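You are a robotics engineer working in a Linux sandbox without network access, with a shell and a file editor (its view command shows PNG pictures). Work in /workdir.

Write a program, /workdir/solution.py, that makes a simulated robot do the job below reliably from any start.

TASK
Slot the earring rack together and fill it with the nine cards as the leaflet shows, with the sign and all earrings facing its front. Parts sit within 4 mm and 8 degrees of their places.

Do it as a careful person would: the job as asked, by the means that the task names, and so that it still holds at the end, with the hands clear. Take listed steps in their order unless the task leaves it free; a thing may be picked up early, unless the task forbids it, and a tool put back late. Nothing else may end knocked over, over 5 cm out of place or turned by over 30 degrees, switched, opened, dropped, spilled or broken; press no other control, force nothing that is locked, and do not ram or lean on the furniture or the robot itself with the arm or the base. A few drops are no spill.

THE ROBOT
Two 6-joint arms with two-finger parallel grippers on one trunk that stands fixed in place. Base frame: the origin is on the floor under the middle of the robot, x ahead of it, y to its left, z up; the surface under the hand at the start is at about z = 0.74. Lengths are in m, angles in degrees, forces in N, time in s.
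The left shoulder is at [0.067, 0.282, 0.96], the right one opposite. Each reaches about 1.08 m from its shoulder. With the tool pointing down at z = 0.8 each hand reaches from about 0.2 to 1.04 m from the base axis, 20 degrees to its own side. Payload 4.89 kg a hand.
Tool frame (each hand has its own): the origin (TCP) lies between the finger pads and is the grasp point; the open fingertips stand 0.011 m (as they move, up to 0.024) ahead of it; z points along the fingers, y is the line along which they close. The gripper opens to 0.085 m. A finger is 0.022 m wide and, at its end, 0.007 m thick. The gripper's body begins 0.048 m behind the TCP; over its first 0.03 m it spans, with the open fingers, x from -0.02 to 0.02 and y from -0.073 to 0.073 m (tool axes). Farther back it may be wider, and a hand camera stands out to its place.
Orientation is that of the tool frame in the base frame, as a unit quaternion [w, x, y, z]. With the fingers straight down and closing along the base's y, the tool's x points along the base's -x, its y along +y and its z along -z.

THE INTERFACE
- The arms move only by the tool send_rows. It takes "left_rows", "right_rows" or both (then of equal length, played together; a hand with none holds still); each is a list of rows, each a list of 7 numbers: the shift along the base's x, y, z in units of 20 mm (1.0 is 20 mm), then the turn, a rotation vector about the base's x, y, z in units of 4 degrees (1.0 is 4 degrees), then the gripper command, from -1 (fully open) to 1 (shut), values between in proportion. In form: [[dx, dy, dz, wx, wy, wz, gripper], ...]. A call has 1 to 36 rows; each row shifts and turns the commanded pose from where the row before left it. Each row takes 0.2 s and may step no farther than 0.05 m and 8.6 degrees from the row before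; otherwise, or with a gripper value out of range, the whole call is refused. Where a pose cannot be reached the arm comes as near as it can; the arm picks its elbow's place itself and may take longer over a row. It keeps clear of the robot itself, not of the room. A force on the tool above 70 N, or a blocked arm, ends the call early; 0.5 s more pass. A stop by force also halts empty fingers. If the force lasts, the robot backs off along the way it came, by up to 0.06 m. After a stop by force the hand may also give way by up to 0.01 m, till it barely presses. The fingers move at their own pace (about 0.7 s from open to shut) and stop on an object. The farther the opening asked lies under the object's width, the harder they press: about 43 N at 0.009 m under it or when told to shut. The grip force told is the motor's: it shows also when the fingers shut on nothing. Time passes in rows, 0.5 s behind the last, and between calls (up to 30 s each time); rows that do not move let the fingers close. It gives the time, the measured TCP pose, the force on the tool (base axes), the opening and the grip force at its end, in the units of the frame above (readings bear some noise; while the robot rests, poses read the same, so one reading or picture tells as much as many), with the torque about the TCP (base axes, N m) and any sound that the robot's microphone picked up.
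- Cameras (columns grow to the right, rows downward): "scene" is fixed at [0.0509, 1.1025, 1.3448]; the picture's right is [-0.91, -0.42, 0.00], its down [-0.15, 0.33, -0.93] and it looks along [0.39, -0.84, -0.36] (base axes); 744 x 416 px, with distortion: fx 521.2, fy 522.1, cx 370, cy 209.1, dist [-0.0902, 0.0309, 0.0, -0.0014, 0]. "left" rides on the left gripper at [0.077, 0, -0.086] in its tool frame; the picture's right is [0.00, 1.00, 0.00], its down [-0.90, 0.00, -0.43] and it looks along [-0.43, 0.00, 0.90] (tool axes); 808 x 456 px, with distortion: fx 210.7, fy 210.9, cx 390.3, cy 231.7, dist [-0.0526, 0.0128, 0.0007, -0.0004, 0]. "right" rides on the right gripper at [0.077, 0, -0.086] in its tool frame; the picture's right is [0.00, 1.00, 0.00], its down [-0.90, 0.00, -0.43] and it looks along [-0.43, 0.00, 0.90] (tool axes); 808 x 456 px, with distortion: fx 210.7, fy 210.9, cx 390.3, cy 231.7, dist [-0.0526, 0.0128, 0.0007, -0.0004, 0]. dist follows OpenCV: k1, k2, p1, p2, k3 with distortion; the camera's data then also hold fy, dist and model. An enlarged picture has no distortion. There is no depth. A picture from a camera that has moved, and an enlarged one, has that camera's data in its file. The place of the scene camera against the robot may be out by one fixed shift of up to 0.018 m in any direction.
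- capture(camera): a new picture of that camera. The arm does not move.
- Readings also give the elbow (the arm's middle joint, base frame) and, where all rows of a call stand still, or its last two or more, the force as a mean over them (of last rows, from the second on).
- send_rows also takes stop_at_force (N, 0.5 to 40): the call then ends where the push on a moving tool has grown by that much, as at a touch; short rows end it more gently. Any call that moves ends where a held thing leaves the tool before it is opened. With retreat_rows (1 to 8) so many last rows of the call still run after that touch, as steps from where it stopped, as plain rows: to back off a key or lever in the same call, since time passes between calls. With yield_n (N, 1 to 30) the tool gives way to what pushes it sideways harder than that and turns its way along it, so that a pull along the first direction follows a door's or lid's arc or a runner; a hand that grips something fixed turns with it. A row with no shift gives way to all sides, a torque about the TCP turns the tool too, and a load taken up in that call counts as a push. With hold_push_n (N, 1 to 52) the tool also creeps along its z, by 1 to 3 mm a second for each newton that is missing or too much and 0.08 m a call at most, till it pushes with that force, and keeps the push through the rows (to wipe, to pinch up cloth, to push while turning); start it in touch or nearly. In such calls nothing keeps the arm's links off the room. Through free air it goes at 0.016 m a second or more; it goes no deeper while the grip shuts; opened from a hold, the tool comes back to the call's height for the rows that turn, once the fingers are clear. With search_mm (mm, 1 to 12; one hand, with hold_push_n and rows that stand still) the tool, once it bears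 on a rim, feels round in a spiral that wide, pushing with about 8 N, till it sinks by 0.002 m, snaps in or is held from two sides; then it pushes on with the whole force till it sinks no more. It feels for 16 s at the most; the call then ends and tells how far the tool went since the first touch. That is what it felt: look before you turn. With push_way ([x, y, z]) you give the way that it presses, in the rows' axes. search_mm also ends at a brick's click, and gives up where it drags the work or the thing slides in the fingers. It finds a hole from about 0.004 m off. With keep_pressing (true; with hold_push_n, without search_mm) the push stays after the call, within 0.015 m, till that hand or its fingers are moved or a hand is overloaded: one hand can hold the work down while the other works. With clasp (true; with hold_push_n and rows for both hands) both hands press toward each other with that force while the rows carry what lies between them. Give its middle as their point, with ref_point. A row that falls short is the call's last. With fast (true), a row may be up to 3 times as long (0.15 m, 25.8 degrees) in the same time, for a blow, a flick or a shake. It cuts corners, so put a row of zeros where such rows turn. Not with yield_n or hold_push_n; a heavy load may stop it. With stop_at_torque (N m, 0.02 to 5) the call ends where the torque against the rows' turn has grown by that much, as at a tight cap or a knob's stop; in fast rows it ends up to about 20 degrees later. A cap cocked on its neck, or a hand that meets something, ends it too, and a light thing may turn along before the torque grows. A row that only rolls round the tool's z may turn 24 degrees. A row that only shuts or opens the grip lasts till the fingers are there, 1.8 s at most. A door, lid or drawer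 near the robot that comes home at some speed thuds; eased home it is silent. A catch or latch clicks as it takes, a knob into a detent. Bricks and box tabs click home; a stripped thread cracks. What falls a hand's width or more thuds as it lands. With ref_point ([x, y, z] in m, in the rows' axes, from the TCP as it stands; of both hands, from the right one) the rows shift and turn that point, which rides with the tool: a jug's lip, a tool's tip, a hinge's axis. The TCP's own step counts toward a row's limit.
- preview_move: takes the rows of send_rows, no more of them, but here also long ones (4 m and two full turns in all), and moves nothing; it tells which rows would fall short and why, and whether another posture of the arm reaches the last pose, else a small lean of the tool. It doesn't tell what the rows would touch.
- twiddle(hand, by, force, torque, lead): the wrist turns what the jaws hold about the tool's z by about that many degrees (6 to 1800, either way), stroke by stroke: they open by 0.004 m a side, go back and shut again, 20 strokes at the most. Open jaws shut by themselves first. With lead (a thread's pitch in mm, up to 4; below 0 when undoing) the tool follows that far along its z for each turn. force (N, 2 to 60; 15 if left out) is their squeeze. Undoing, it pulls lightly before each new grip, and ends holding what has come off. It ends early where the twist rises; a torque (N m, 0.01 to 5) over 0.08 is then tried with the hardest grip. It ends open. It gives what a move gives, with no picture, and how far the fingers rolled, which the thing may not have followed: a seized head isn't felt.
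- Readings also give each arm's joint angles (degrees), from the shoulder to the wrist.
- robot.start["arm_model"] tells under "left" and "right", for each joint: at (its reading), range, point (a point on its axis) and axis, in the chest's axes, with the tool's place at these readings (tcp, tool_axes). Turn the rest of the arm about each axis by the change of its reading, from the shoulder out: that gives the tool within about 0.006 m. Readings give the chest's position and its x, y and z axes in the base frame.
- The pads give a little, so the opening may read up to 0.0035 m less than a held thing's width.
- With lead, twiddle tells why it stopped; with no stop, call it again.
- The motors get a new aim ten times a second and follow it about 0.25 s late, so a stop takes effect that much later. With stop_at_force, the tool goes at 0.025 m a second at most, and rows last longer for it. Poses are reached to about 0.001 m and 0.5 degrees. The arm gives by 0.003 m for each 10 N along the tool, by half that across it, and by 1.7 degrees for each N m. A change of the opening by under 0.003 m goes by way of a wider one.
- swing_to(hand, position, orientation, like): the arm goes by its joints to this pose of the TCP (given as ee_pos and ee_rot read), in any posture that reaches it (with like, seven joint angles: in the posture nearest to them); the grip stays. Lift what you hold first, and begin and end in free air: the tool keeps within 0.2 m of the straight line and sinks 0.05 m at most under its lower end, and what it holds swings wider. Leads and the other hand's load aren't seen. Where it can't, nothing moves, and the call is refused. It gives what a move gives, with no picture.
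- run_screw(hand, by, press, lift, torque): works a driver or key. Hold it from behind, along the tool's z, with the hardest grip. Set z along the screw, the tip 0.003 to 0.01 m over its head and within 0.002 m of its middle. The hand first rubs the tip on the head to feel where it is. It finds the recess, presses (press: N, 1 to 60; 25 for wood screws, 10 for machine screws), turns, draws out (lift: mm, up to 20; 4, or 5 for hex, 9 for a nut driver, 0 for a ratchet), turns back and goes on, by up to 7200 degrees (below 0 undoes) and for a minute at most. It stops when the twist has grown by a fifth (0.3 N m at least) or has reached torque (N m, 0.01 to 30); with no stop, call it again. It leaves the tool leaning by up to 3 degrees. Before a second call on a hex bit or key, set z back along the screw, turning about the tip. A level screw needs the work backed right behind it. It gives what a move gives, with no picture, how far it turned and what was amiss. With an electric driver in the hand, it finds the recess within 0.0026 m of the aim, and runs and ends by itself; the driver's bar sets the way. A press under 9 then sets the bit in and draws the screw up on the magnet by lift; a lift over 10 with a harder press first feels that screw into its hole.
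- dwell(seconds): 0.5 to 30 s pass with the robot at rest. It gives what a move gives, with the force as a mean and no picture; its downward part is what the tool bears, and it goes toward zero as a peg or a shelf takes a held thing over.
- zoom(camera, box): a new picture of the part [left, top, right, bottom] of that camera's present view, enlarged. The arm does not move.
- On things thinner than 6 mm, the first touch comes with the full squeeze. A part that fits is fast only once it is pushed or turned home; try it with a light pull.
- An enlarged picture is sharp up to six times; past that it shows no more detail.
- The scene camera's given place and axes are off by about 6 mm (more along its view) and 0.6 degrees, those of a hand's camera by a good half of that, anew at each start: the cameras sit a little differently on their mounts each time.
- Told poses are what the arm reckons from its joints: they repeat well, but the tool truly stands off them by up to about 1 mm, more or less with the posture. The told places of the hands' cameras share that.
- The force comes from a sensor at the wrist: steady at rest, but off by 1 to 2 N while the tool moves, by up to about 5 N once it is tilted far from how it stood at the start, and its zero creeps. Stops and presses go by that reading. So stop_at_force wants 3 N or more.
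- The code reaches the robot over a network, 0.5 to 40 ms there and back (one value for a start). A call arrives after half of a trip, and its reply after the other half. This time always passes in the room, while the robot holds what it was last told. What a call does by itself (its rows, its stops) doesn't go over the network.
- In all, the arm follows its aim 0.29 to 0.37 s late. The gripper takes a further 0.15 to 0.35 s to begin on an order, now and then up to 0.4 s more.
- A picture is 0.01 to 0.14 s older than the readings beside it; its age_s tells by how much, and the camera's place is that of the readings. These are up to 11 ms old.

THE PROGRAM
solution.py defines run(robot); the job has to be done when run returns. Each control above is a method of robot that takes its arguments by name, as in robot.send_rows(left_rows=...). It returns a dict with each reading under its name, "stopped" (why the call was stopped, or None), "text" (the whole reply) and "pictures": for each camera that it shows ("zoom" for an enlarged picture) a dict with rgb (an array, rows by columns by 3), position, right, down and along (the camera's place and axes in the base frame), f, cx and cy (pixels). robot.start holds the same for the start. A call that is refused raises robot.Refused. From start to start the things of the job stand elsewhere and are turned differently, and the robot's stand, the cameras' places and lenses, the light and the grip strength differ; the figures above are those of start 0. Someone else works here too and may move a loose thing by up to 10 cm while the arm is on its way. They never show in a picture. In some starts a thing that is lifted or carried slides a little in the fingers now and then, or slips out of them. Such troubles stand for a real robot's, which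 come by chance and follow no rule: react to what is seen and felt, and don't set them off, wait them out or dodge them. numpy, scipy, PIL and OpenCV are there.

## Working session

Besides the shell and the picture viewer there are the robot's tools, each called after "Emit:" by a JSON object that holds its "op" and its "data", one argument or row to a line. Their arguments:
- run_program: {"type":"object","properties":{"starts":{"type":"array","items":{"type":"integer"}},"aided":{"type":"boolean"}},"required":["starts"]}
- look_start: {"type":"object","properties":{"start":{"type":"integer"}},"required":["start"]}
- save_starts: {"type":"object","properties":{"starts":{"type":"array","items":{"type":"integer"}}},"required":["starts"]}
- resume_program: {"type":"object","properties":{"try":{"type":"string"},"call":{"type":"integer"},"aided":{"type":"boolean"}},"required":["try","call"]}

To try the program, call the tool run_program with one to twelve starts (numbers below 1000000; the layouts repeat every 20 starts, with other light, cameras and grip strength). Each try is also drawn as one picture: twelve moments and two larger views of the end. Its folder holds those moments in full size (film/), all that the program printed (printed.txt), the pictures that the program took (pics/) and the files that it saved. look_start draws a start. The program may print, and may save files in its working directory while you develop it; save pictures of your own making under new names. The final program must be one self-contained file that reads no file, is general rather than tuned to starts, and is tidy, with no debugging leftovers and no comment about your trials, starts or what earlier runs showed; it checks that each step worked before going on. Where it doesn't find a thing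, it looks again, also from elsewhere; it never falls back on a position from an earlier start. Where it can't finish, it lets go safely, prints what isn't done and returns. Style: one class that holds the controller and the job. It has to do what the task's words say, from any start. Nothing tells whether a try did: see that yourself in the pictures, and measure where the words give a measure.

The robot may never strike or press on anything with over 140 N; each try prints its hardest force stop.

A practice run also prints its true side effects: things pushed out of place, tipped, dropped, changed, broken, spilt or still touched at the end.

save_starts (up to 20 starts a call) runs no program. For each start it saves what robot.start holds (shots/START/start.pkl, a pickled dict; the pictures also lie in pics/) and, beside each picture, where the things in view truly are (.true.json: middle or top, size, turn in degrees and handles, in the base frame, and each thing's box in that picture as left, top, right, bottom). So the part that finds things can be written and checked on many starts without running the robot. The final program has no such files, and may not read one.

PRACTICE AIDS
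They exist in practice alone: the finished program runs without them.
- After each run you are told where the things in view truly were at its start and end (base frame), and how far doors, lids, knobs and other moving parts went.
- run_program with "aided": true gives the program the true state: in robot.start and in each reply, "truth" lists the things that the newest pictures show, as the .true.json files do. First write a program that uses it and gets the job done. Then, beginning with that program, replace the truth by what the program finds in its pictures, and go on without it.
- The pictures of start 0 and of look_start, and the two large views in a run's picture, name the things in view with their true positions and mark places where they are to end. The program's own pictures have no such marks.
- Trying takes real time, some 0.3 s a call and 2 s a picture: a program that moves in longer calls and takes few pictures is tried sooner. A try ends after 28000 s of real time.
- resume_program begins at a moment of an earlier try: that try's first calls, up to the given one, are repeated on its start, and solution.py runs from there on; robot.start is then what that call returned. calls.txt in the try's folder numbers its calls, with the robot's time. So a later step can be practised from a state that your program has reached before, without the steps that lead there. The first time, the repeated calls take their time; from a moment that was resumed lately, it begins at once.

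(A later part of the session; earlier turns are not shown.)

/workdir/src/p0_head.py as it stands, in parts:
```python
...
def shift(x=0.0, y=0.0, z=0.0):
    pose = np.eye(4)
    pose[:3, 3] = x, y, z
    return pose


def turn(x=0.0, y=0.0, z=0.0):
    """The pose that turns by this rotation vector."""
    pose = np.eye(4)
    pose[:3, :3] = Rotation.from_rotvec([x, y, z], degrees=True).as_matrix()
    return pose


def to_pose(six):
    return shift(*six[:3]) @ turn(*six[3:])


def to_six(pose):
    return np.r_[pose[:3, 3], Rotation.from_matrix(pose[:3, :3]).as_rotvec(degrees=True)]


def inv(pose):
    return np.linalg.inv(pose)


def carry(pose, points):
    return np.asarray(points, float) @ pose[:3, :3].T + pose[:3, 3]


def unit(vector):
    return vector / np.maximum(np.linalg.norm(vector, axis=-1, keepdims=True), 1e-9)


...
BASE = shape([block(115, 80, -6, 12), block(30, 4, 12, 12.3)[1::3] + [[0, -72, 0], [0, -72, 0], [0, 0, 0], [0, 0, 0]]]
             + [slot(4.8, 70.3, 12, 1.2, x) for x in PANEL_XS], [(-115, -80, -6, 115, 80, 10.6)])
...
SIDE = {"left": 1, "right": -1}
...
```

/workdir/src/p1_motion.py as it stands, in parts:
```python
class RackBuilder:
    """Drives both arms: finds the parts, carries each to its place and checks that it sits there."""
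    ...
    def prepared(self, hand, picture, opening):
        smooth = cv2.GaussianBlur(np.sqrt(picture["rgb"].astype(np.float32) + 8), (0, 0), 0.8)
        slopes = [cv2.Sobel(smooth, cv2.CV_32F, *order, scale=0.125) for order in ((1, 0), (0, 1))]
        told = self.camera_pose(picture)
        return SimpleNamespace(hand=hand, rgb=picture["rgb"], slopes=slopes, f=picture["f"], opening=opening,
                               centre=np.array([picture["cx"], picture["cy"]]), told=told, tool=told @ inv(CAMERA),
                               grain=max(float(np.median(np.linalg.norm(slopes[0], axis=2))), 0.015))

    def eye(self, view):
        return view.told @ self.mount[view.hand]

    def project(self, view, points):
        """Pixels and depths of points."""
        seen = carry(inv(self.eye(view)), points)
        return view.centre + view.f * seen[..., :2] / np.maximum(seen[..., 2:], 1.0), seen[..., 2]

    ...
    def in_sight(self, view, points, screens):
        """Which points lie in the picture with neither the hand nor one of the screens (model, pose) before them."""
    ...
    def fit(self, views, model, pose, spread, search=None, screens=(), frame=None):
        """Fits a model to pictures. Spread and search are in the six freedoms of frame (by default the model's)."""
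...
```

Emit:
{"op": "run_program", "data": {
  "starts": [0,3,7,10,14,18],
  "aided": true
}}

```text
start 0: the program ran to its end; ended at 147 s after 55 calls; force stops 0; side effects: none; picture: runs/006_start0/film.png
truly, at the start (base frame, m): rack base middle [0.669, -0.023, 0.749], turned -114.0 degrees; stepped side panel middle [0.8, 0.275, 0.846], turned -100.0 degrees; stepped side panel middle [0.791, 0.221, 0.846], turned -100.0 degrees; slotted rail middle [0.442, -0.158, 0.751], turned 54.0 degrees; black earring card middle [0.562, 0.263, 0.779], turned -93.0 degrees; black earring card middle [0.598, 0.189, 0.779], turned -93.0 degrees; black earring card middle [0.646, 0.331, 0.779], turned -93.0 degrees; slotted rail middle [0.608, -0.337, 0.751], turned -70.0 degrees; white earring card middle [0.566, 0.335, 0.779], turned -93.0 degrees; white earring card middle [0.602, 0.261, 0.779], turned -93.0 degrees; white earring card middle [0.638, 0.187, 0.779], turned -93.0 degrees; slotted rail middle [0.719, -0.344, 0.751], turned -92.0 degrees; brown earring card middle [0.558, 0.191, 0.779], turned -93.0 degrees; brown earring card middle [0.606, 0.333, 0.779], turned -93.0 degrees; brown earring card middle [0.642, 0.259, 0.779], turned -93.0 degrees; green sign middle [0.808, -0.374, 0.769], turned -87.0 degrees
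truly, at the end (base frame, m): rack base middle [0.669, -0.023, 0.749], turned -114.0 degrees; stepped side panel middle [0.8, 0.275, 0.846], turned -100.0 degrees; stepped side panel middle [0.791, 0.221, 0.846], turned -100.0 degrees; slotted rail middle [0.442, -0.158, 0.751], turned 54.0 degrees; black earring card middle [0.562, 0.263, 0.779], turned -93.0 degrees; black earring card middle [0.598, 0.189, 0.779], turned -93.0 degrees; black earring card middle [0.646, 0.331, 0.779], turned -93.0 degrees; slotted rail middle [0.608, -0.337, 0.751], turned -70.0 degrees; white earring card middle [0.566, 0.335, 0.779], turned -93.0 degrees; white earring card middle [0.602, 0.261, 0.779], turned -93.0 degrees; white earring card middle [0.638, 0.187, 0.779], turned -93.0 degrees; slotted rail middle [0.719, -0.344, 0.751], turned -92.0 degrees; brown earring card middle [0.558, 0.191, 0.779], turned -93.0 degrees; brown earring card middle [0.606, 0.333, 0.779], turned -93.0 degrees; brown earring card middle [0.642, 0.259, 0.779], turned -93.0 degrees; green sign middle [0.808, -0.374, 0.769], turned -87.0 degrees
left 1 [ 0.17  0.11 -0.15  0.12  0.11  0.3 ]
left 2 [-0.42  0.52 -0.55  0.23  0.11  0.09]
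left 3 [ 0.09  0.06 -0.51  0.17 -0.01  0.06]
left 4 0 0 [595. -23. 989.] [ 0.65  0.67 -0.64  0.13 -0.03 -0.05] [ 0.54 -0.13 -0.56] None
left 5 90 0 [669. -97. 989.] [-0.91  0.09 -0.29 -0.25 -0.07  0.21] [ 0.81  0.6  -0.41] None
left 6 -90 0 [669.  51. 989.] [ 0.62 -0.84 -0.14  0.09 -0.25 -0.07] [ 0.36 -0.08 -0.46] None
skip 0 -25
left 7 90 -25 [669.   8. 964.] [-0.71  0.55 -1.   -0.1   0.16  0.08] [ 0.65  0.25 -0.56] None
left 8 -90 -25 [669. -54. 964.] [ 0.61 -0.62  0.3  -0.15  0.02  0.26] [ 0.58 -0.21 -0.38] None
left 9 0 25 [443. -23. 986.] [ 0.39  0.51 -0.14  0.15  0.01  0.34] [ 0.71  0.11 -0.4 ] None
left 10 -60 20 [ 567.  154. 1005.] [ 0.65 -0.43  0.03  0.06  0.09  0.17] [ 0.3  -0.38 -0.22] None
left 11 170 -10 [696. -28. 977.] [-1.08 -0.42 -0.66  0.07  0.04  0.04] [ 0.26  0.02 -0.6 ] None
right 12 [-0.04  0.02 -0.35 -0.2   0.04 -0.01]
right 13 [-0.11 -0.23 -0.21 -0.09 -0.05  0.05]
right 14 [ 0.37 -0.9  -0.32 -0.14 -0.02 -0.07]
right 15 0 0 [595. -23. 989.] [ 0.61  0.02 -0.31  0.06  0.07  0.28] [0.89 0.42 0.91] None
right 16 90 0 [669. -97. 989.] [-0.94  0.65 -0.43 -0.15 -0.02  0.13] [1.25 0.94 0.73] None
right 17 -90 0 [669.  51. 989.] [ 0.16 -0.5  -0.21  0.24 -0.16 -0.12] [0.8  0.96 0.71] None
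right 18 0 -25 [700. -23. 964.] [ 0.22  0.35  0.16 -0.   -0.08  0.26] [1.22 0.65 0.38] None
right 19 90 -25 [669.   8. 964.] [-0.76  1.07 -0.31 -0.02  0.08  0.12] [1.13 1.01 0.69] None
right 20 -90 -25 [669. -54. 964.] [ 0.71 -0.42  0.26 -0.01  0.06  0.09] [1.08 0.86 0.8 ] None
right 21 0 25 [443. -23. 986.] [ 0.46 -0.64  0.15  0.1   0.06  0.21] [1.16 0.46 0.6 ] None
right 22 60 20 [ 567. -200. 1005.] [ 0.24 -0.1   0.24  0.18  0.12  0.08] [1.38 0.91 0.62] None
right 23 170 -10 [696. -28. 977.] [-0.84 -0.17  0.1  -0.09 -0.24  0.16] [0.97 1.01 0.7 ] None

start 3: the program ran to its end; ended at 149 s after 56 calls; force stops 0; side effects: none; picture: runs/006_start3/film.png
truly, at the start (base frame, m): rack base middle [0.649, -0.04, 0.749], turned 102.0 degrees; stepped side panel middle [0.745, 0.233, 0.846], turned -87.0 degrees; stepped side panel middle [0.748, 0.179, 0.846], turned -87.0 degrees; slotted rail middle [0.345, -0.136, 0.751], turned -64.0 degrees; black earring card middle [0.397, 0.128, 0.779], turned -72.0 degrees; black earring card middle [0.457, 0.072, 0.779], turned -72.0 degrees; black earring card middle [0.45, 0.221, 0.779], turned -72.0 degrees; slotted rail middle [0.516, -0.36, 0.751], turned -95.0 degrees; white earring card middle [0.374, 0.196, 0.779], turned -72.0 degrees; white earring card middle [0.435, 0.14, 0.779], turned -72.0 degrees; white earring card middle [0.495, 0.085, 0.779], turned -72.0 degrees; slotted rail middle [0.605, -0.3, 0.751], turned -101.0 degrees; brown earring card middle [0.419, 0.059, 0.779], turned -72.0 degrees; brown earring card middle [0.412, 0.209, 0.779], turned -72.0 degrees; brown earring card middle [0.473, 0.153, 0.779], turned -72.0 degrees; green sign middle [0.699, -0.375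, 0.769], turned -79.0 degrees
truly, at the end (base frame, m): rack base middle [0.649, -0.04, 0.749], turned 102.0 degrees; stepped side panel middle [0.745, 0.233, 0.846], turned -87.0 degrees; stepped side panel middle [0.748, 0.179, 0.846], turned -87.0 degrees; slotted rail middle [0.345, -0.136, 0.751], turned -64.0 degrees; black earring card middle [0.397, 0.128, 0.779], turned -72.0 degrees; black earring card middle [0.457, 0.072, 0.779], turned -72.0 degrees; black earring card middle [0.45, 0.221, 0.779], turned -72.0 degrees; slotted rail middle [0.516, -0.36, 0.751], turned -95.0 degrees; white earring card middle [0.374, 0.196, 0.779], turned -72.0 degrees; white earring card middle [0.435, 0.14, 0.779], turned -72.0 degrees; white earring card middle [0.495, 0.085, 0.779], turned -72.0 degrees; slotted rail middle [0.605, -0.3, 0.751], turned -101.0 degrees; brown earring card middle [0.419, 0.059, 0.779], turned -72.0 degrees; brown earring card middle [0.412, 0.209, 0.779], turned -72.0 degrees; brown earring card middle [0.473, 0.153, 0.779], turned -72.0 degrees; green sign middle [0.699, -0.375, 0.769], turned -79.0 degrees
left 1 [-0.09 -0.07 -0.09 -0.29  0.01  0.23]
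left 2 [-0.69 -0.17 -0.41 -0.3   0.12 -0.2 ]
left 3 [-0.1   0.19 -0.41  0.15  0.06  0.21]
left 4 0 0 [575. -40. 989.] [-0.59 -0.68 -0.1  -0.1   0.08 -0.06] [ 0.98  0.02 -0.7 ] None
left 5 90 0 [ 649. -114.  989.] [ 0.31  0.34 -0.28 -0.26 -0.06  0.27] [ 1.06  0.29 -0.42] None
left 6 -90 0 [649.  34. 989.] [-0.57  0.33 -0.73  0.12 -0.25 -0.16] [ 0.73  0.13 -0.47] None
left 7 0 -25 [680. -40. 964.] [ 0.33 -0.56  0.04 -0.11 -0.01  0.02] [ 0.88  0.04 -0.56] None
left 8 90 -25 [649.  -9. 964.] [ 0.85  0.48 -0.03  0.1  -0.14  0.2 ] [ 0.52  0.23 -0.38] None
left 9 -90 -25 [649. -71. 964.] [ 0.12 -0.   -0.55  0.13 -0.08  0.  ] [ 0.9  -0.11 -0.52] None
left 10 0 25 [423. -40. 986.] [-0.3  -1.07 -0.21  0.09 -0.23 -0.04] [ 1.    0.03 -0.25] None
left 11 -60 20 [ 547.  137. 1005.] [-0.22 -0.69  0.03  0.08 -0.19  0.02] [ 0.58 -0.22 -0.53] None
left 12 170 -10 [676. -45. 977.] [-0.7   0.71 -0.64  0.12  0.18  0.12] [ 0.73 -0.15 -0.55] None
right 13 [ 0.11  0.57 -0.19  0.19  0.01 -0.12]
right 14 [-0.23  0.23  0.27 -0.09  0.26 -0.07]
right 15 [-0.06 -0.46 -0.05 -0.13 -0.11 -0.04]
right 16 0 0 [575. -40. 989.] [-0.17  0.6  -0.13 -0.03 -0.25  0.03] [1.27 0.5  0.73] None
right 17 90 0 [ 649. -114.  989.] [-0.3   0.22 -0.86 -0.16 -0.2   0.17] [1.18 0.4  0.96] None
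right 18 -90 0 [649.  34. 989.] [ 0.29 -0.74 -0.3  -0.1  -0.08 -0.15] [ 1.06 -0.01  0.5 ] None
right 19 0 -25 [680. -40. 964.] [-0.12  0.45 -0.25 -0.11 -0.13  0.16] [1.41 0.55 0.51] None
right 20 90 -25 [649.  -9. 964.] [-0.3  -0.07 -0.16 -0.26 -0.19 -0.03] [1.27 0.53 0.35] None
right 21 -90 -25 [649. -71. 964.] [ 0.21  0.25 -0.34 -0.09  0.01 -0.01] [1.35 0.16 0.63] None
right 22 0 25 [423. -40. 986.] [-0.16  0.48 -0.03 -0.21  0.21  0.11] [1.55 0.28 0.53] None
right 23 60 20 [ 547. -217. 1005.] [-0.17  0.43  0.37  0.03 -0.11  0.02] [1.24 0.35 0.84] None
right 24 170 -10 [676. -45. 977.] [-0.23 -0.66 -0.13  0.05  0.11  0.22] [1.21 0.09 0.83] None

start 7: the program ran to its end; ended at 130 s after 49 calls; force stops 0; side effects: none; picture: runs/006_start7/film.png
truly, at the start (base frame, m): rack base middle [0.731, -0.059, 0.749], turned 10.0 degrees; stepped side panel middle [0.969, 0.136, 0.846], turned -53.0 degrees; stepped side panel middle [1.002, 0.093, 0.846], turned -53.0 degrees; slotted rail middle [0.649, -0.461, 0.751], turned 84.0 degrees; black earring card middle [0.596, 0.227, 0.779], turned -117.0 degrees; black earring card middle [0.599, 0.144, 0.779], turned -117.0 degrees; black earring card middle [0.7, 0.254, 0.779], turned -117.0 degrees; slotted rail middle [0.787, -0.314, 0.751], turned -86.0 degrees; white earring card middle [0.629, 0.291, 0.779], turned -117.0 degrees; white earring card middle [0.632, 0.209, 0.779], turned -117.0 degrees; white earring card middle [0.634, 0.126, 0.779], turned -117.0 degrees; slotted rail middle [0.509, -0.265, 0.751], turned 83.0 degrees; brown earring card middle [0.563, 0.163, 0.779], turned -117.0 degrees; brown earring card middle [0.664, 0.273, 0.779], turned -117.0 degrees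; brown earring card middle [0.667, 0.19, 0.779], turned -117.0 degrees; green sign middle [0.86, -0.409, 0.769], turned -88.0 degrees
truly, at the end (base frame, m): rack base middle [0.731, -0.059, 0.749], turned 10.0 degrees; stepped side panel middle [0.969, 0.136, 0.846], turned -53.0 degrees; stepped side panel middle [1.002, 0.093, 0.846], turned -53.0 degrees; slotted rail middle [0.649, -0.461, 0.751], turned 84.0 degrees; black earring card middle [0.596, 0.227, 0.779], turned -117.0 degrees; black earring card middle [0.599, 0.144, 0.779], turned -117.0 degrees; black earring card middle [0.7, 0.254, 0.779], turned -117.0 degrees; slotted rail middle [0.787, -0.314, 0.751], turned -86.0 degrees; white earring card middle [0.629, 0.291, 0.779], turned -117.0 degrees; white earring card middle [0.632, 0.209, 0.779], turned -117.0 degrees; white earring card middle [0.634, 0.126, 0.779], turned -117.0 degrees; slotted rail middle [0.509, -0.265, 0.751], turned 83.0 degrees; brown earring card middle [0.563, 0.163, 0.779], turned -117.0 degrees; brown earring card middle [0.664, 0.273, 0.779], turned -117.0 degrees; brown earring card middle [0.667, 0.19, 0.779], turned -117.0 degrees; green sign middle [0.86, -0.409, 0.769], turned -88.0 degrees
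left 1 [-0.18 -0.66  0.13 -0.22 -0.05  0.14]
left 2 [-0.01  0.07  0.35 -0.04  0.13 -0.31]
left 3 [ 0.2  -0.1   0.22  0.18 -0.13 -0.2 ]
left 4 0 0 [657. -59. 989.] [-0.75  0.13 -0.16 -0.15  0.03 -0.22] [ 0.15 -0.27 -0.24] None
skip 90 0
left 5 -90 0 [731.  15. 989.] [-0.25  0.62  0.15  0.23  0.04 -0.2 ] [ 0.02 -0.64 -0.55] None
skip 0 -25
left 6 90 -25 [731. -28. 964.] [-0.51 -0.03 -0.2   0.22  0.06 -0.15] [-0.47 -0.07 -0.5 ] None
skip -90 -25
left 7 0 25 [505. -59. 986.] [ 0.05  0.25  0.24 -0.14  0.18 -0.18] [-0.33 -0.15 -0.21] None
left 8 -60 20 [ 629.  118. 1005.] [-0.04  0.38  0.76 -0.15  0.06  0.03] [-0.05 -0.65 -0.37] None
left 9 170 -10 [758. -64. 977.] [-0.21 -0.92  0.7   0.05  0.12 -0.3 ] [-0.29 -0.48  0.01] None
right 10 [ 0.52 -0.02 -0.28  0.13  0.02  0.02]
right 11 [ 0.82 -0.43  0.21 -0.03  0.01  0.05]
right 12 [-0.16 -0.2   0.44 -0.03 -0.04 -0.26]
right 13 0 0 [657. -59. 989.] [ 0.31 -0.2   0.3  -0.09  0.08  0.1 ] [ 0.09 -0.9   0.6 ] None
right 14 90 0 [ 731. -133.  989.] [-0.43  0.3   0.29 -0.06 -0.15 -0.  ] [-0.5  -0.77  0.61] None
right 15 -90 0 [731.  15. 989.] [ 0.42 -0.59  0.36 -0.06 -0.25 -0.02] [-0.09 -0.78  0.44] None
skip 0 -25
right 16 90 -25 [731. -28. 964.] [-0.36  0.46 -0.13  0.18 -0.11  0.12] [-0.56 -0.53  0.5 ] None
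right 17 -90 -25 [731. -90. 964.] [-0.75 -0.53  0.09  0.02  0.17 -0.22] [-0.23 -1.53  0.54] None
right 18 0 25 [505. -59. 986.] [ 0.78 -0.06  0.02 -0.23  0.13  0.15] [-0.29 -0.96  0.18] None
right 19 60 20 [ 629. -236. 1005.] [ 0.38  0.85  0.35 -0.13  0.15 -0.06] [-0.38 -0.7   0.77] None
right 20 170 -10 [758. -64. 977.] [-0.59  0.48  0.46 -0.14 -0.14 -0.14] [-0.33 -1.09  0.58] None

start 10: the program ran to its end; ended at 151 s after 58 calls; force stops 0; side effects: none; picture: runs/006_start10/film.png
truly, at the start (base frame, m): rack base middle [0.412, -0.017, 0.749], turned -79.0 degrees; stepped side panel middle [0.718, 0.344, 0.846], turned -122.0 degrees; stepped side panel middle [0.69, 0.298, 0.846], turned -122.0 degrees; slotted rail middle [0.453, -0.342, 0.751], turned -78.0 degrees; black earring card middle [0.462, 0.331, 0.779], turned -104.0 degrees; black earring card middle [0.484, 0.252, 0.779], turned -104.0 degrees; black earring card middle [0.557, 0.382, 0.779], turned -104.0 degrees; slotted rail middle [0.59, -0.31, 0.751], turned -84.0 degrees; white earring card middle [0.479, 0.401, 0.779], turned -104.0 degrees; white earring card middle [0.501, 0.322, 0.779], turned -104.0 degrees; white earring card middle [0.523, 0.243, 0.779], turned -104.0 degrees; slotted rail middle [0.723, 0.047, 0.751], turned 76.0 degrees; brown earring card middle [0.445, 0.261, 0.779], turned -104.0 degrees; brown earring card middle [0.518, 0.392, 0.779], turned -104.0 degrees; brown earring card middle [0.54, 0.312, 0.779], turned -104.0 degrees; green sign middle [0.681, -0.285, 0.769], turned -77.0 degrees
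truly, at the end (base frame, m): rack base middle [0.412, -0.017, 0.749], turned -79.0 degrees; stepped side panel middle [0.718, 0.344, 0.846], turned -122.0 degrees; stepped side panel middle [0.69, 0.298, 0.846], turned -122.0 degrees; slotted rail middle [0.453, -0.342, 0.751], turned -78.0 degrees; black earring card middle [0.462, 0.331, 0.779], turned -104.0 degrees; black earring card middle [0.484, 0.252, 0.779], turned -104.0 degrees; black earring card middle [0.557, 0.382, 0.779], turned -104.0 degrees; slotted rail middle [0.59, -0.31, 0.751], turned -84.0 degrees; white earring card middle [0.479, 0.401, 0.779], turned -104.0 degrees; white earring card middle [0.501, 0.322, 0.779], turned -104.0 degrees; white earring card middle [0.523, 0.243, 0.779], turned -104.0 degrees; slotted rail middle [0.723, 0.047, 0.751], turned 76.0 degrees; brown earring card middle [0.445, 0.261, 0.779], turned -104.0 degrees; brown earring card middle [0.518, 0.392, 0.779], turned -104.0 degrees; brown earring card middle [0.54, 0.312, 0.779], turned -104.0 degrees; green sign middle [0.681, -0.285, 0.769], turned -77.0 degrees
left 1 [ 0.32 -0.51  0.52  0.02  0.01  0.13]
left 2 [-0.38 -0.21 -0.15  0.17  0.11  0.19]
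left 3 [-0.12  0.76  0.38  0.07 -0.01 -0.04]
left 4 0 0 [338. -17. 989.] [-0.21  0.14 -0.27 -0.01 -0.27 -0.17] [ 0.51 -0.76 -0.23] None
left 5 90 0 [412. -91. 989.] [-0.46  0.33  0.24  0.04  0.03  0.01] [-0.03 -0.54 -0.84] None
left 6 -90 0 [412.  57. 989.] [-0.23 -0.39  0.6  -0.   -0.22 -0.15] [ 0.11 -0.83 -0.5 ] None
left 7 0 -25 [443. -17. 964.] [-0.1  -0.52 -0.21 -0.05  0.1   0.15] [ 0.17 -0.92 -0.82] None
left 8 90 -25 [412.  14. 964.] [ 0.13  0.21 -0.08  0.05  0.13  0.16] [-0.01 -0.8  -0.64] None
left 9 -90 -25 [412. -48. 964.] [-0.4  -0.22 -0.31  0.   -0.02 -0.29] [ 0.18 -0.99 -0.56] None
left 10 0 25 [186. -17. 986.] [-0.1   0.22  0.54  0.11 -0.14  0.09] [ 0.03 -0.58 -0.31] None
left 11 -60 20 [ 310.  160. 1005.] [-0.18 -0.01  0.28 -0.1  -0.22 -0.12] [ 0.3  -0.92 -0.38] None
left 12 170 -10 [439. -22. 977.] [-0.71  0.08 -0.54 -0.01 -0.01  0.01] [ 0.14 -1.23 -0.55] None
right 13 [ 0.04 -0.26  0.14 -0.04  0.03 -0.21]
right 14 [ 0.19  0.16  0.14  0.11  0.07 -0.17]
right 15 [-0.66 -0.37  0.18  0.06 -0.24 -0.24]
right 16 0 0 [338. -17. 989.] [ 0.56 -0.34  0.81  0.04 -0.29  0.14] [ 0.54 -1.54  0.49] None
right 17 90 0 [412. -91. 989.] [-0.09  0.73  0.59 -0.14  0.14 -0.09] [ 0.27 -1.31  0.71] None
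right 18 -90 0 [412.  57. 989.] [-0.25 -0.47  0.48  0.01 -0.23 -0.18] [ 0.63 -1.55  0.92] None
right 19 0 -25 [443. -17. 964.] [-0.14 -0.13  0.34 -0.13 -0.06  0.1 ] [ 0.67 -1.23  0.77] None
right 20 90 -25 [412.  14. 964.] [-0.53  0.58  0.45  0.12 -0.12  0.03] [ 0.72 -1.01  0.6 ] None
right 21 -90 -25 [412. -48. 964.] [-0.66 -0.53  0.43 -0.1  -0.39 -0.31] [ 0.37 -1.5   0.76] None
right 22 0 25 [186. -17. 986.] [ 0.62  0.11  0.45 -0.13 -0.3  -0.09] [ 0.95 -1.39  1.07] None
right 23 60 20 [ 310. -194. 1005.] [ 0.29  0.88 -0.02  0.09 -0.17  0.12] [ 0.27 -1.42  0.74] None
right 24 170 -10 [439. -22. 977.] [-1.02 -0.13  0.21 -0.1   0.08  0.15] [ 0.61 -1.5   0.65] None

start 14: the program ran to its end; ended at 148 s after 58 calls; force stops 0; side effects: none; picture: runs/006_start14/film.png
truly, at the start (base frame, m): rack base middle [0.533, -0.066, 0.749], turned 156.0 degrees; stepped side panel middle [0.998, 0.217, 0.846], turned -111.0 degrees; stepped side panel middle [0.978, 0.166, 0.846], turned -111.0 degrees; slotted rail middle [0.773, -0.338, 0.751], turned -92.0 degrees; black earring card middle [0.736, 0.218, 0.779], turned -109.0 degrees; black earring card middle [0.751, 0.137, 0.779], turned -109.0 degrees; black earring card middle [0.835, 0.261, 0.779], turned -109.0 degrees; slotted rail middle [0.716, -0.365, 0.751], turned -85.0 degrees; white earring card middle [0.759, 0.287, 0.779], turned -109.0 degrees; white earring card middle [0.774, 0.206, 0.779], turned -109.0 degrees; white earring card middle [0.789, 0.125, 0.779], turned -109.0 degrees; slotted rail middle [0.598, -0.332, 0.751], turned 77.0 degrees; brown earring card middle [0.713, 0.15, 0.779], turned -109.0 degrees; brown earring card middle [0.797, 0.274, 0.779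], turned -109.0 degrees; brown earring card middle [0.812, 0.193, 0.779], turned -109.0 degrees; green sign middle [0.867, -0.24, 0.769], turned -88.0 degrees
truly, at the end (base frame, m): rack base middle [0.533, -0.066, 0.749], turned 156.0 degrees; stepped side panel middle [0.998, 0.217, 0.846], turned -111.0 degrees; stepped side panel middle [0.978, 0.166, 0.846], turned -111.0 degrees; slotted rail middle [0.773, -0.338, 0.751], turned -92.0 degrees; black earring card middle [0.736, 0.218, 0.779], turned -109.0 degrees; black earring card middle [0.751, 0.137, 0.779], turned -109.0 degrees; black earring card middle [0.835, 0.261, 0.779], turned -109.0 degrees; slotted rail middle [0.716, -0.365, 0.751], turned -85.0 degrees; white earring card middle [0.759, 0.287, 0.779], turned -109.0 degrees; white earring card middle [0.774, 0.206, 0.779], turned -109.0 degrees; white earring card middle [0.789, 0.125, 0.779], turned -109.0 degrees; slotted rail middle [0.598, -0.332, 0.751], turned 77.0 degrees; brown earring card middle [0.713, 0.15, 0.779], turned -109.0 degrees; brown earring card middle [0.797, 0.274, 0.779], turned -109.0 degrees; brown earring card middle [0.812, 0.193, 0.779], turned -109.0 degrees; green sign middle [0.867, -0.24, 0.769], turned -88.0 degrees
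left 1 [ 0.41 -0.18  0.73 -0.22 -0.12  0.  ]
left 2 [-0.62 -0.3   0.21 -0.06  0.13  0.15]
left 3 [-0.    0.53 -0.09  0.04 -0.07  0.  ]
left 4 0 0 [459. -66. 989.] [ 0.07 -0.59  0.23 -0.26  0.25 -0.08] [ 0.33 -1.09 -0.63] None
left 5 90 0 [ 533. -140.  989.] [ 0.35  1.09  0.16 -0.17 -0.1   0.12] [-0.09 -0.35 -0.36] None
left 6 -90 0 [533.   8. 989.] [-0.74 -0.36  0.28 -0.1  -0.16 -0.36] [ 0.14 -0.84 -0.78] None
left 7 0 -25 [564. -66. 964.] [ 0.54 -1.06  0.29  0.13 -0.11 -0.1 ] [ 0.07 -0.56 -0.7 ] None
left 8 90 -25 [533. -35. 964.] [ 0.95  0.64  0.5  -0.09 -0.08 -0.15] [ 0.06 -0.58 -0.72] None
left 9 -90 -25 [533. -97. 964.] [-0.75 -0.77 -0.25 -0.18 -0.01 -0.12] [ 0.13 -0.88 -0.76] None
left 10 0 25 [307. -66. 986.] [ 0.84 -0.97  0.14 -0.   -0.13  0.05] [ 0.32 -0.37 -0.34] None
left 11 -60 20 [ 431.  111. 1005.] [-0.59 -0.45  0.34 -0.13  0.07 -0.23] [ 0.52 -0.99 -0.39] None
left 12 170 -10 [560. -71. 977.] [-0.79  1.7  -0.54  0.13 -0.09 -0.24] [-0.21 -0.72 -0.56] None
right 13 [-0.32  0.28  0.25 -0.19  0.19 -0.14]
right 14 [-0.36  0.46  0.51  0.07  0.08 -0.12]
right 15 [ 0.04 -0.1  -0.15 -0.12 -0.11 -0.39]
right 16 0 0 [459. -66. 989.] [ 0.05  0.16  0.17 -0.07 -0.17 -0.12] [ 0.55 -1.44  0.83] None
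right 17 90 0 [ 533. -140.  989.] [-0.9   0.53 -0.21 -0.17  0.07  0.02] [ 0.17 -1.11  0.71] None
right 18 -90 0 [533.   8. 989.] [-0.13 -0.07  0.4  -0.17 -0.15 -0.12] [ 0.73 -1.53  0.8 ] None
right 19 0 -25 [564. -66. 964.] [-0.05  0.24  0.33 -0.03  0.03 -0.29] [ 0.5  -1.26  0.42] None
right 20 90 -25 [533. -35. 964.] [-0.23  0.04 -0.15 -0.2   0.1  -0.1 ] [ 0.26 -1.04  0.68] None
right 21 -90 -25 [533. -97. 964.] [ 0.26  0.11  0.26  0.04  0.21 -0.42] [ 0.41 -1.44  0.51] None
right 22 0 25 [307. -66. 986.] [ 0.25  0.63  0.32 -0.29 -0.01 -0.22] [ 0.52 -0.97  0.74] None
right 23 60 20 [ 431. -243. 1005.] [-0.01  0.57  0.12 -0.06  0.01 -0.12] [ 0.2  -1.39  0.52] None
right 24 170 -10 [560. -71. 977.] [-0.9  -0.35  0.37 -0.12 -0.07 -0.1 ] [ 0.19 -1.31  0.72] None

start 18: the program ran to its end; ended at 146 s after 56 calls; force stops 0; side effects: none; picture: runs/006_start18/film.png
truly, at the start (base frame, m): rack base middle [0.587, 0.012, 0.749], turned 38.0 degrees; stepped side panel middle [0.696, 0.369, 0.846], turned -58.0 degrees; stepped side panel middle [0.725, 0.323, 0.846], turned -58.0 degrees; slotted rail middle [0.479, -0.378, 0.751], turned 44.0 degrees; black earring card middle [0.418, 0.289, 0.779], turned -70.0 degrees; black earring card middle [0.48, 0.235, 0.779], turned -70.0 degrees; black earring card middle [0.469, 0.384, 0.779], turned -70.0 degrees; slotted rail middle [0.403, -0.207, 0.751], turned -166.0 degrees; white earring card middle [0.394, 0.357, 0.779], turned -70.0 degrees; white earring card middle [0.456, 0.303, 0.779], turned -70.0 degrees; white earring card middle [0.518, 0.249, 0.779], turned -70.0 degrees; slotted rail middle [0.6, -0.29, 0.751], turned -88.0 degrees; brown earring card middle [0.443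, 0.222, 0.779], turned -70.0 degrees; brown earring card middle [0.431, 0.371, 0.779], turned -70.0 degrees; brown earring card middle [0.493, 0.317, 0.779], turned -70.0 degrees; green sign middle [0.708, -0.311, 0.769], turned -90.0 degrees
truly, at the end (base frame, m): rack base middle [0.587, 0.012, 0.749], turned 38.0 degrees; stepped side panel middle [0.696, 0.369, 0.846], turned -58.0 degrees; stepped side panel middle [0.725, 0.323, 0.846], turned -58.0 degrees; slotted rail middle [0.479, -0.378, 0.751], turned 44.0 degrees; black earring card middle [0.418, 0.289, 0.779], turned -70.0 degrees; black earring card middle [0.48, 0.235, 0.779], turned -70.0 degrees; black earring card middle [0.469, 0.384, 0.779], turned -70.0 degrees; slotted rail middle [0.403, -0.207, 0.751], turned -166.0 degrees; white earring card middle [0.394, 0.357, 0.779], turned -70.0 degrees; white earring card middle [0.456, 0.303, 0.779], turned -70.0 degrees; white earring card middle [0.518, 0.249, 0.779], turned -70.0 degrees; slotted rail middle [0.6, -0.29, 0.751], turned -88.0 degrees; brown earring card middle [0.443, 0.222, 0.779], turned -70.0 degrees; brown earring card middle [0.431, 0.371, 0.779], turned -70.0 degrees; brown earring card middle [0.493, 0.317, 0.779], turned -70.0 degrees; green sign middle [0.708, -0.311, 0.769], turned -90.0 degrees
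left 1 [-0.17  0.31  0.03  0.02  0.02  0.12]
left 2 [-0.16  0.3   0.02 -0.02 -0.1  -0.05]
left 3 [-0.01  0.53  0.17 -0.01  0.13  0.22]
left 4 0 0 [513.  12. 989.] [ 0.1  -0.48  0.21 -0.1  -0.07  0.09] [ 0.    0.42 -0.51] None
left 5 90 0 [587. -62. 989.] [-0.37  0.41  0.05 -0.14 -0.11  0.15] [-0.11  0.37 -0.55] None
left 6 -90 0 [587.  86. 989.] [-0.08 -0.04 -0.45 -0.04 -0.18 -0.07] [ 0.06  0.12 -0.35] None
left 7 0 -25 [618.  12. 964.] [ 0.27 -0.22  0.02  0.    0.01  0.24] [ 0.24  0.48 -0.27] None
left 8 90 -25 [587.  43. 964.] [-0.    0.19  0.06 -0.08  0.1  -0.13] [ 0.11  0.56 -0.42] None
left 9 -90 -25 [587. -19. 964.] [-0.1  -0.07  0.03 -0.3  -0.06  0.02] [ 0.03  0.34 -0.43] None
left 10 0 25 [361.  12. 986.] [ 0.22 -0.36 -0.08 -0.14  0.16  0.2 ] [ 0.39  0.24 -0.38] None
left 11 -60 20 [ 485.  189. 1005.] [-0.18  0.06  0.14 -0.14 -0.07  0.  ] [ 0.03  0.26 -0.35] None
left 12 170 -10 [614.   7. 977.] [-0.52  0.54 -0.41 -0.08  0.18  0.14] [-0.03  0.28 -0.25] None
right 13 [-0.1   0.43 -0.1   0.26  0.    0.06]
right 14 [0.19 0.54 0.42 0.17 0.12 0.08]
right 15 [ 0.33 -0.01  0.49  0.04 -0.38  0.04]
right 16 0 0 [513.  12. 989.] [-0.09  0.49  0.42  0.23 -0.06 -0.18] [-0.01  1.09  0.58] None
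right 17 90 0 [587. -62. 989.] [-0.65  0.6   0.86 -0.16 -0.03 -0.05] [-0.2   1.44  0.44] None
right 18 -90 0 [587.  86. 989.] [-0.11 -0.58 -0.15 -0.04 -0.34 -0.19] [-0.08  0.89  0.55] None
right 19 0 -25 [618.  12. 964.] [ 0.22  0.21  0.58 -0.06  0.06  0.07] [-0.46  1.11  0.5 ] None
right 20 90 -25 [587.  43. 964.] [-0.5   0.3   0.13 -0.26 -0.12  0.07] [-0.1   1.19  0.5 ] None
right 21 -90 -25 [587. -19. 964.] [ 0.3  -0.67  0.69 -0.11 -0.5   0.11] [-0.17  0.77  0.63] None
right 22 0 25 [361.  12. 986.] [ 0.63  0.51  0.43 -0.2  -0.14  0.07] [-0.28  1.11  0.27] None
right 23 60 20 [ 485. -165. 1005.] [-0.15  0.24  0.99  0.14 -0.18  0.02] [0.   1.13 0.55] None
right 24 170 -10 [614.   7. 977.] [-0.94 -0.59  0.8  -0.18 -0.33  0.02] [-0.13  1.12  0.69] None
```

```bash
cd /workdir; cat > tools/off.py <<'E'
import glob,pickle,json,sys,re,time
import numpy as np, cv2
src=''.join(open(f).read() for f in sorted(glob.glob('/workdir/src/p*.py')))
exec(compile(src,'core','exec'))
np.set_printoptions(precision=2,suppress=True,linewidth=170)
from types import SimpleNamespace as NS
def builder(start=0):
    s=pickle.load(open(f'/workdir/shots/{start%20}/start.pkl','rb'))
    return RackBuilder(NS(start=s))
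def load(b,run,i,mount=False):
    d=pickle.load(open(f'/workdir/runs/{run}/v{i:03d}.pkl','rb'))
    hand,pic,opening,m=d[:4]
    pic['rgb']=cv2.imdecode(pic['rgb'],1)
    if mount: b.mount.update(m)
    v=b.prepared(hand,pic,opening); v.id=i
    return v
def truth(i,name):
    T={}
    for c in ('scene','left','right'):
        for t in json.load(open(f'/workdir/shots/{i%20}/pics/000_{c}.true.json'))['things']:
            T[(t['name'],tuple(t['centre']))]=t
    out=[]
    for t in T.values():
        if name in t['name']:
            z=746 if 'base' in name else t['foot_top_z'][0]*1000
            out.append(shift(t['centre'][0]*1000,t['centre'][1]*1000,z)@turn(z=t['yaw']))
    return out
def draw(b,v,items,im=None,screens=(),step=2.0):
    im=v.rgb[:,:,::-1].copy() if im is None else im
    for k,(model,pose) in enumerate(items):
        ends=carry(pose,model.edges[:,:2]); eye=b.eye(v)[:3,3]
        facing=np.einsum("ikj,ij->ik", model.edges[:, 2:] @ pose[:3, :3].T, unit(eye - ends.mean(axis=1)))
        P=np.concatenate([np.linspace(a,c,max(3,int(np.linalg.norm(a-c)/step))) for a,c in ends[facing.max(1)>0.02]])
        P=P[b.in_sight(v,P,[*items,*screens])]
        for u in b.project(v,P)[0]:
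            cv2.circle(im,(int(u[0]*16),int(u[1]*16)),10,[(0,0,255),(0,255,0),(255,0,255),(0,255,255)][k%4],-1,cv2.LINE_AA,4)
    return im
def sheet(ims,cols=2,sc=1,out='/workdir/view/a.jpg',flip=True):
    ims=[cv2.resize(i[::-1,::-1] if flip else i,None,fx=sc,fy=sc,interpolation=cv2.INTER_AREA) for i in ims]
    while len(ims)%cols: ims.append(np.zeros_like(ims[0]))
    cv2.imwrite(out,np.vstack([np.hstack(ims[i:i+cols]) for i in range(0,len(ims),cols)]))
E
cat > tools/t_cal.py <<'E'
from off import *
from scipy.optimize import least_squares
def solve(obs,B0,kin=(0.5,0.5,0.5,0.04,0.04,0.04)):
    def res(x):
        M=to_pose(x[:6]); B=B0@shift(*x[6:9])@turn(z=x[9]); r=[x[:3]/3,x[3:6]/0.35,[x[8]/1.5]]
        for told,seen,W in obs:
            r.append(W@to_six(inv(told@M@seen)@B))
        return np.concatenate(r)
    s=least_squares(res,np.zeros(10))
    M=to_pose(s.x[:6]); B=B0@shift(*s.x[6:9])@turn(z=s.x[9])
    return s.x,[to_six(inv(B)@told@M@seen) for told,seen,W in obs],np.sqrt(np.diag(np.linalg.inv(s.jac.T@s.jac)))
ims=[]
for st in (0,3,7,10,14,18):
    b=builder(st); run=f'006_start{st}'; B0=truth(st,'base')[0]
    n=len(glob.glob(f'/workdir/runs/{run}/v*.pkl'))
    V=[load(b,run,i) for i in range(1,n+1)]
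    for h in SIDE:
        obs=[]
        for v in [v for v in V if v.hand==h][3:]:
            t=time.time()
            f=b.fit([v],BASE,B0,(8,8,8,1,1,3),(9,9,7,0,0,0))
            f=b.fit([v],BASE,f.pose,(8,8,8,1,1,3),(1.5,1.5,0,0,0,1.5))
            C=np.linalg.inv(f.information)*4+np.diag([.4,.4,.4,.04,.04,.04])**2
            obs.append((v.told,inv(v.told)@f.pose,np.linalg.cholesky(np.linalg.inv(C)).T))
            if st==0 and h=='left': print(h,v.id,to_six(inv(B0)@f.pose),round(f.match,2),f.doubt,round(v.grain,3),round(time.time()-t,2))
            if st==3 and h=='left' and len(ims)<4: ims.append(draw(b,v,[(BASE,f.pose)]))
        x,r,sd=solve(obs,B0)
        print(st,h,x,'rms',np.sqrt(np.mean(np.square(r),0)))
        if st==0: print(np.array(r),sd)
        x2,r,sd=solve(obs[:3],B0); print('    first3 diff',x2-x)
sheet(ims)
E
cd tools; python3 t_cal.py
```

```text
left 4 [ 1.13  1.2  -3.41 -0.06 -0.37  0.12] 0.81 [0.05 0.07 0.17 0.1  0.12 0.04] 0.033 0.29
left 5 [-1.72  0.72 -2.62  0.31 -0.37  0.15] 0.79 [0.08 0.09 0.26 0.2  0.12 0.05] 0.033 0.22
left 6 [ 1.45 -1.56 -2.76 -0.45 -0.09  0.11] 0.74 [0.08 0.07 0.23 0.18 0.11 0.05] 0.031 0.24
left 7 [-0.42  1.04 -2.92  0.23  0.    0.22] 0.82 [0.08 0.08 0.17 0.28 0.21 0.05] 0.033 0.21
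left 8 [ 0.05 -1.44 -3.15 -0.42 -0.31  0.26] 0.82 [0.08 0.08 0.17 0.28 0.21 0.05] 0.032 0.21
left 9 [ 1.25  2.61 -2.93 -0.13 -0.25  0.02] 0.89 [0.04 0.12 0.11 0.04 0.04 0.03] 0.03 0.25
left 10 [ 3.27  0.23 -2.33 -0.15 -0.31  0.01] 0.93 [0.09 0.14 0.18 0.06 0.06 0.04] 0.03 0.25
left 11 [-0.92 -1.28 -3.24 -0.17  0.12  0.15] 0.93 [0.05 0.06 0.13 0.12 0.13 0.04] 0.032 0.23
0 left [-0.3  -0.48 -3.25 -0.13  0.3   0.06  0.08 -0.34  0.06  0.2 ] rms [0.27 0.16 0.32 0.12 0.2  0.02]
[[ 0.03 -0.11 -0.41 -0.06 -0.05 -0.  ]
 [-0.17  0.05  0.39 -0.01 -0.37  0.04]
 [-0.28 -0.21  0.25 -0.14 -0.09 -0.01]
 [-0.16 -0.02  0.27 -0.1  -0.   -0.03]
 [-0.37  0.3   0.05 -0.09 -0.31  0.01]
 [ 0.21  0.16 -0.53 -0.1   0.01  0.02]
 [ 0.44  0.18  0.25  0.1  -0.19 -0.01]
 [ 0.31 -0.02 -0.09 -0.22 -0.2  -0.02]] [0.71 0.43 0.48 0.06 0.11 0.13 0.15 0.16 0.51 0.16]
    first3 diff [ 0.5  -0.46  0.51 -0.05 -0.06  0.05 -0.21 -0.12 -0.57 -0.06]
0 right [-0.9   0.6  -1.13 -0.06  0.04 -0.17 -1.35 -0.07  0.9   0.45] rms [0.25 0.26 0.24 0.12 0.11 0.03]
[[ 0.31  0.06  0.   -0.05  0.16  0.07]
 [ 0.03  0.1   0.4  -0.08 -0.14  0.04]
 [-0.11 -0.29  0.24 -0.12  0.04  0.03]
 [-0.16 -0.   -0.35 -0.04  0.12 -0.01]
 [ 0.08 -0.54  0.2  -0.25  0.1  -0.05]
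 [-0.47  0.2   0.08 -0.01 -0.19 -0.  ]
 [ 0.29  0.28 -0.1  -0.01 -0.    0.01]
 [-0.28  0.32 -0.37  0.    0.02 -0.01]
 [ 0.19 -0.03  0.07 -0.22 -0.05 -0.03]] [0.65 0.38 0.43 0.05 0.1  0.13 0.15 0.15 0.45 0.15]
    first3 diff [ 1.02 -0.61  1.04 -0.03 -0.13  0.12 -0.   -0.06 -0.92 -0.12]
3 left [ 1.37 -0.25  0.35  0.06  0.08 -0.16  0.05 -0.19 -0.48 -0.15] rms [0.09 0.15 0.11 0.06 0.07 0.01]
    first3 diff [ 0.5   0.29 -0.41  0.   -0.07  0.1   0.03 -0.08  0.47 -0.12]
3 right [ 2.31 -2.35  5.19 -0.27 -0.38 -0.17  0.44 -1.19  0.59 -0.14] rms [0.17 0.21 0.36 0.11 0.15 0.03]
    first3 diff [-0.57  0.75 -0.64  0.07  0.12 -0.03  0.11  0.09  0.6   0.05]
7 left [ 1.66 -1.83  0.93 -0.06  0.15 -0.21  0.04  0.14 -0.55 -0.09] rms [0.07 0.12 0.08 0.06 0.07 0.01]
    first3 diff [ 0.04  0.15 -0.11  0.02 -0.01  0.14  0.04 -0.04  0.08 -0.13]
7 right [ 0.42 -2.76 -0.02  0.07  0.02  0.25 -0.08 -0.43  0.29 -0.17] rms [0.15 0.26 0.13 0.04 0.1  0.02]
    first3 diff [-0.45  0.01  0.02 -0.02  0.09 -0.2   0.06 -0.07  0.    0.21]
10 left [ 3.66 -0.99 -1.74  0.16 -0.06  0.21  0.14 -0.25 -0.11 -0.13] rms [0.43 0.09 0.2  0.13 0.1  0.03]
    first3 diff [-0.98  0.02  0.09  0.    0.17 -0.27 -0.06  0.01 -0.16  0.31]
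10 right [ 0.13  1.74  6.29  0.12 -0.05  0.08  1.69 -0.12  0.5  -0.34] rms [0.12 0.26 0.31 0.08 0.13 0.02]
    first3 diff [-0.58  0.52 -0.54  0.02  0.08 -0.05  0.09 -0.06  0.55  0.07]
14 left [ 1.81 -1.9   3.77  0.01 -0.11  0.02 -0.39  1.08 -0.98 -0.35] rms [0.26 0.22 0.32 0.08 0.09 0.04]
    first3 diff [-0.38  0.59 -1.48 -0.03  0.06 -0.1  -0.04  0.08  1.63  0.13]
14 right [ 0.02  1.21  6.68 -0.13 -0.13 -0.27 -0.46  1.1   0.68 -0.45] rms [0.18 0.15 0.16 0.12 0.09 0.03]
    first3 diff [ 0.22  0.27 -0.52  0.01 -0.05  0.18 -0.06  0.17  0.55 -0.16]
18 left [-0.38 -0.46  0.39  0.26 -0.12  0.2   0.11 -0.24 -0.32 -0.3 ] rms [0.16 0.08 0.23 0.09 0.08 0.04]
    first3 diff [-0.18 -0.28 -0.3  -0.08  0.03 -0.22 -0.15  0.02  0.42  0.23]
18 right [ 0.02 -2.43  5.39 -0.16 -0.08  0.1   0.22  0.96  0.27 -0.16] rms [0.15 0.18 0.24 0.16 0.12 0.07]
    first3 diff [-0.93  0.78 -0.92  0.07  0.14 -0.04  0.02  0.01  0.92  0.04]
```

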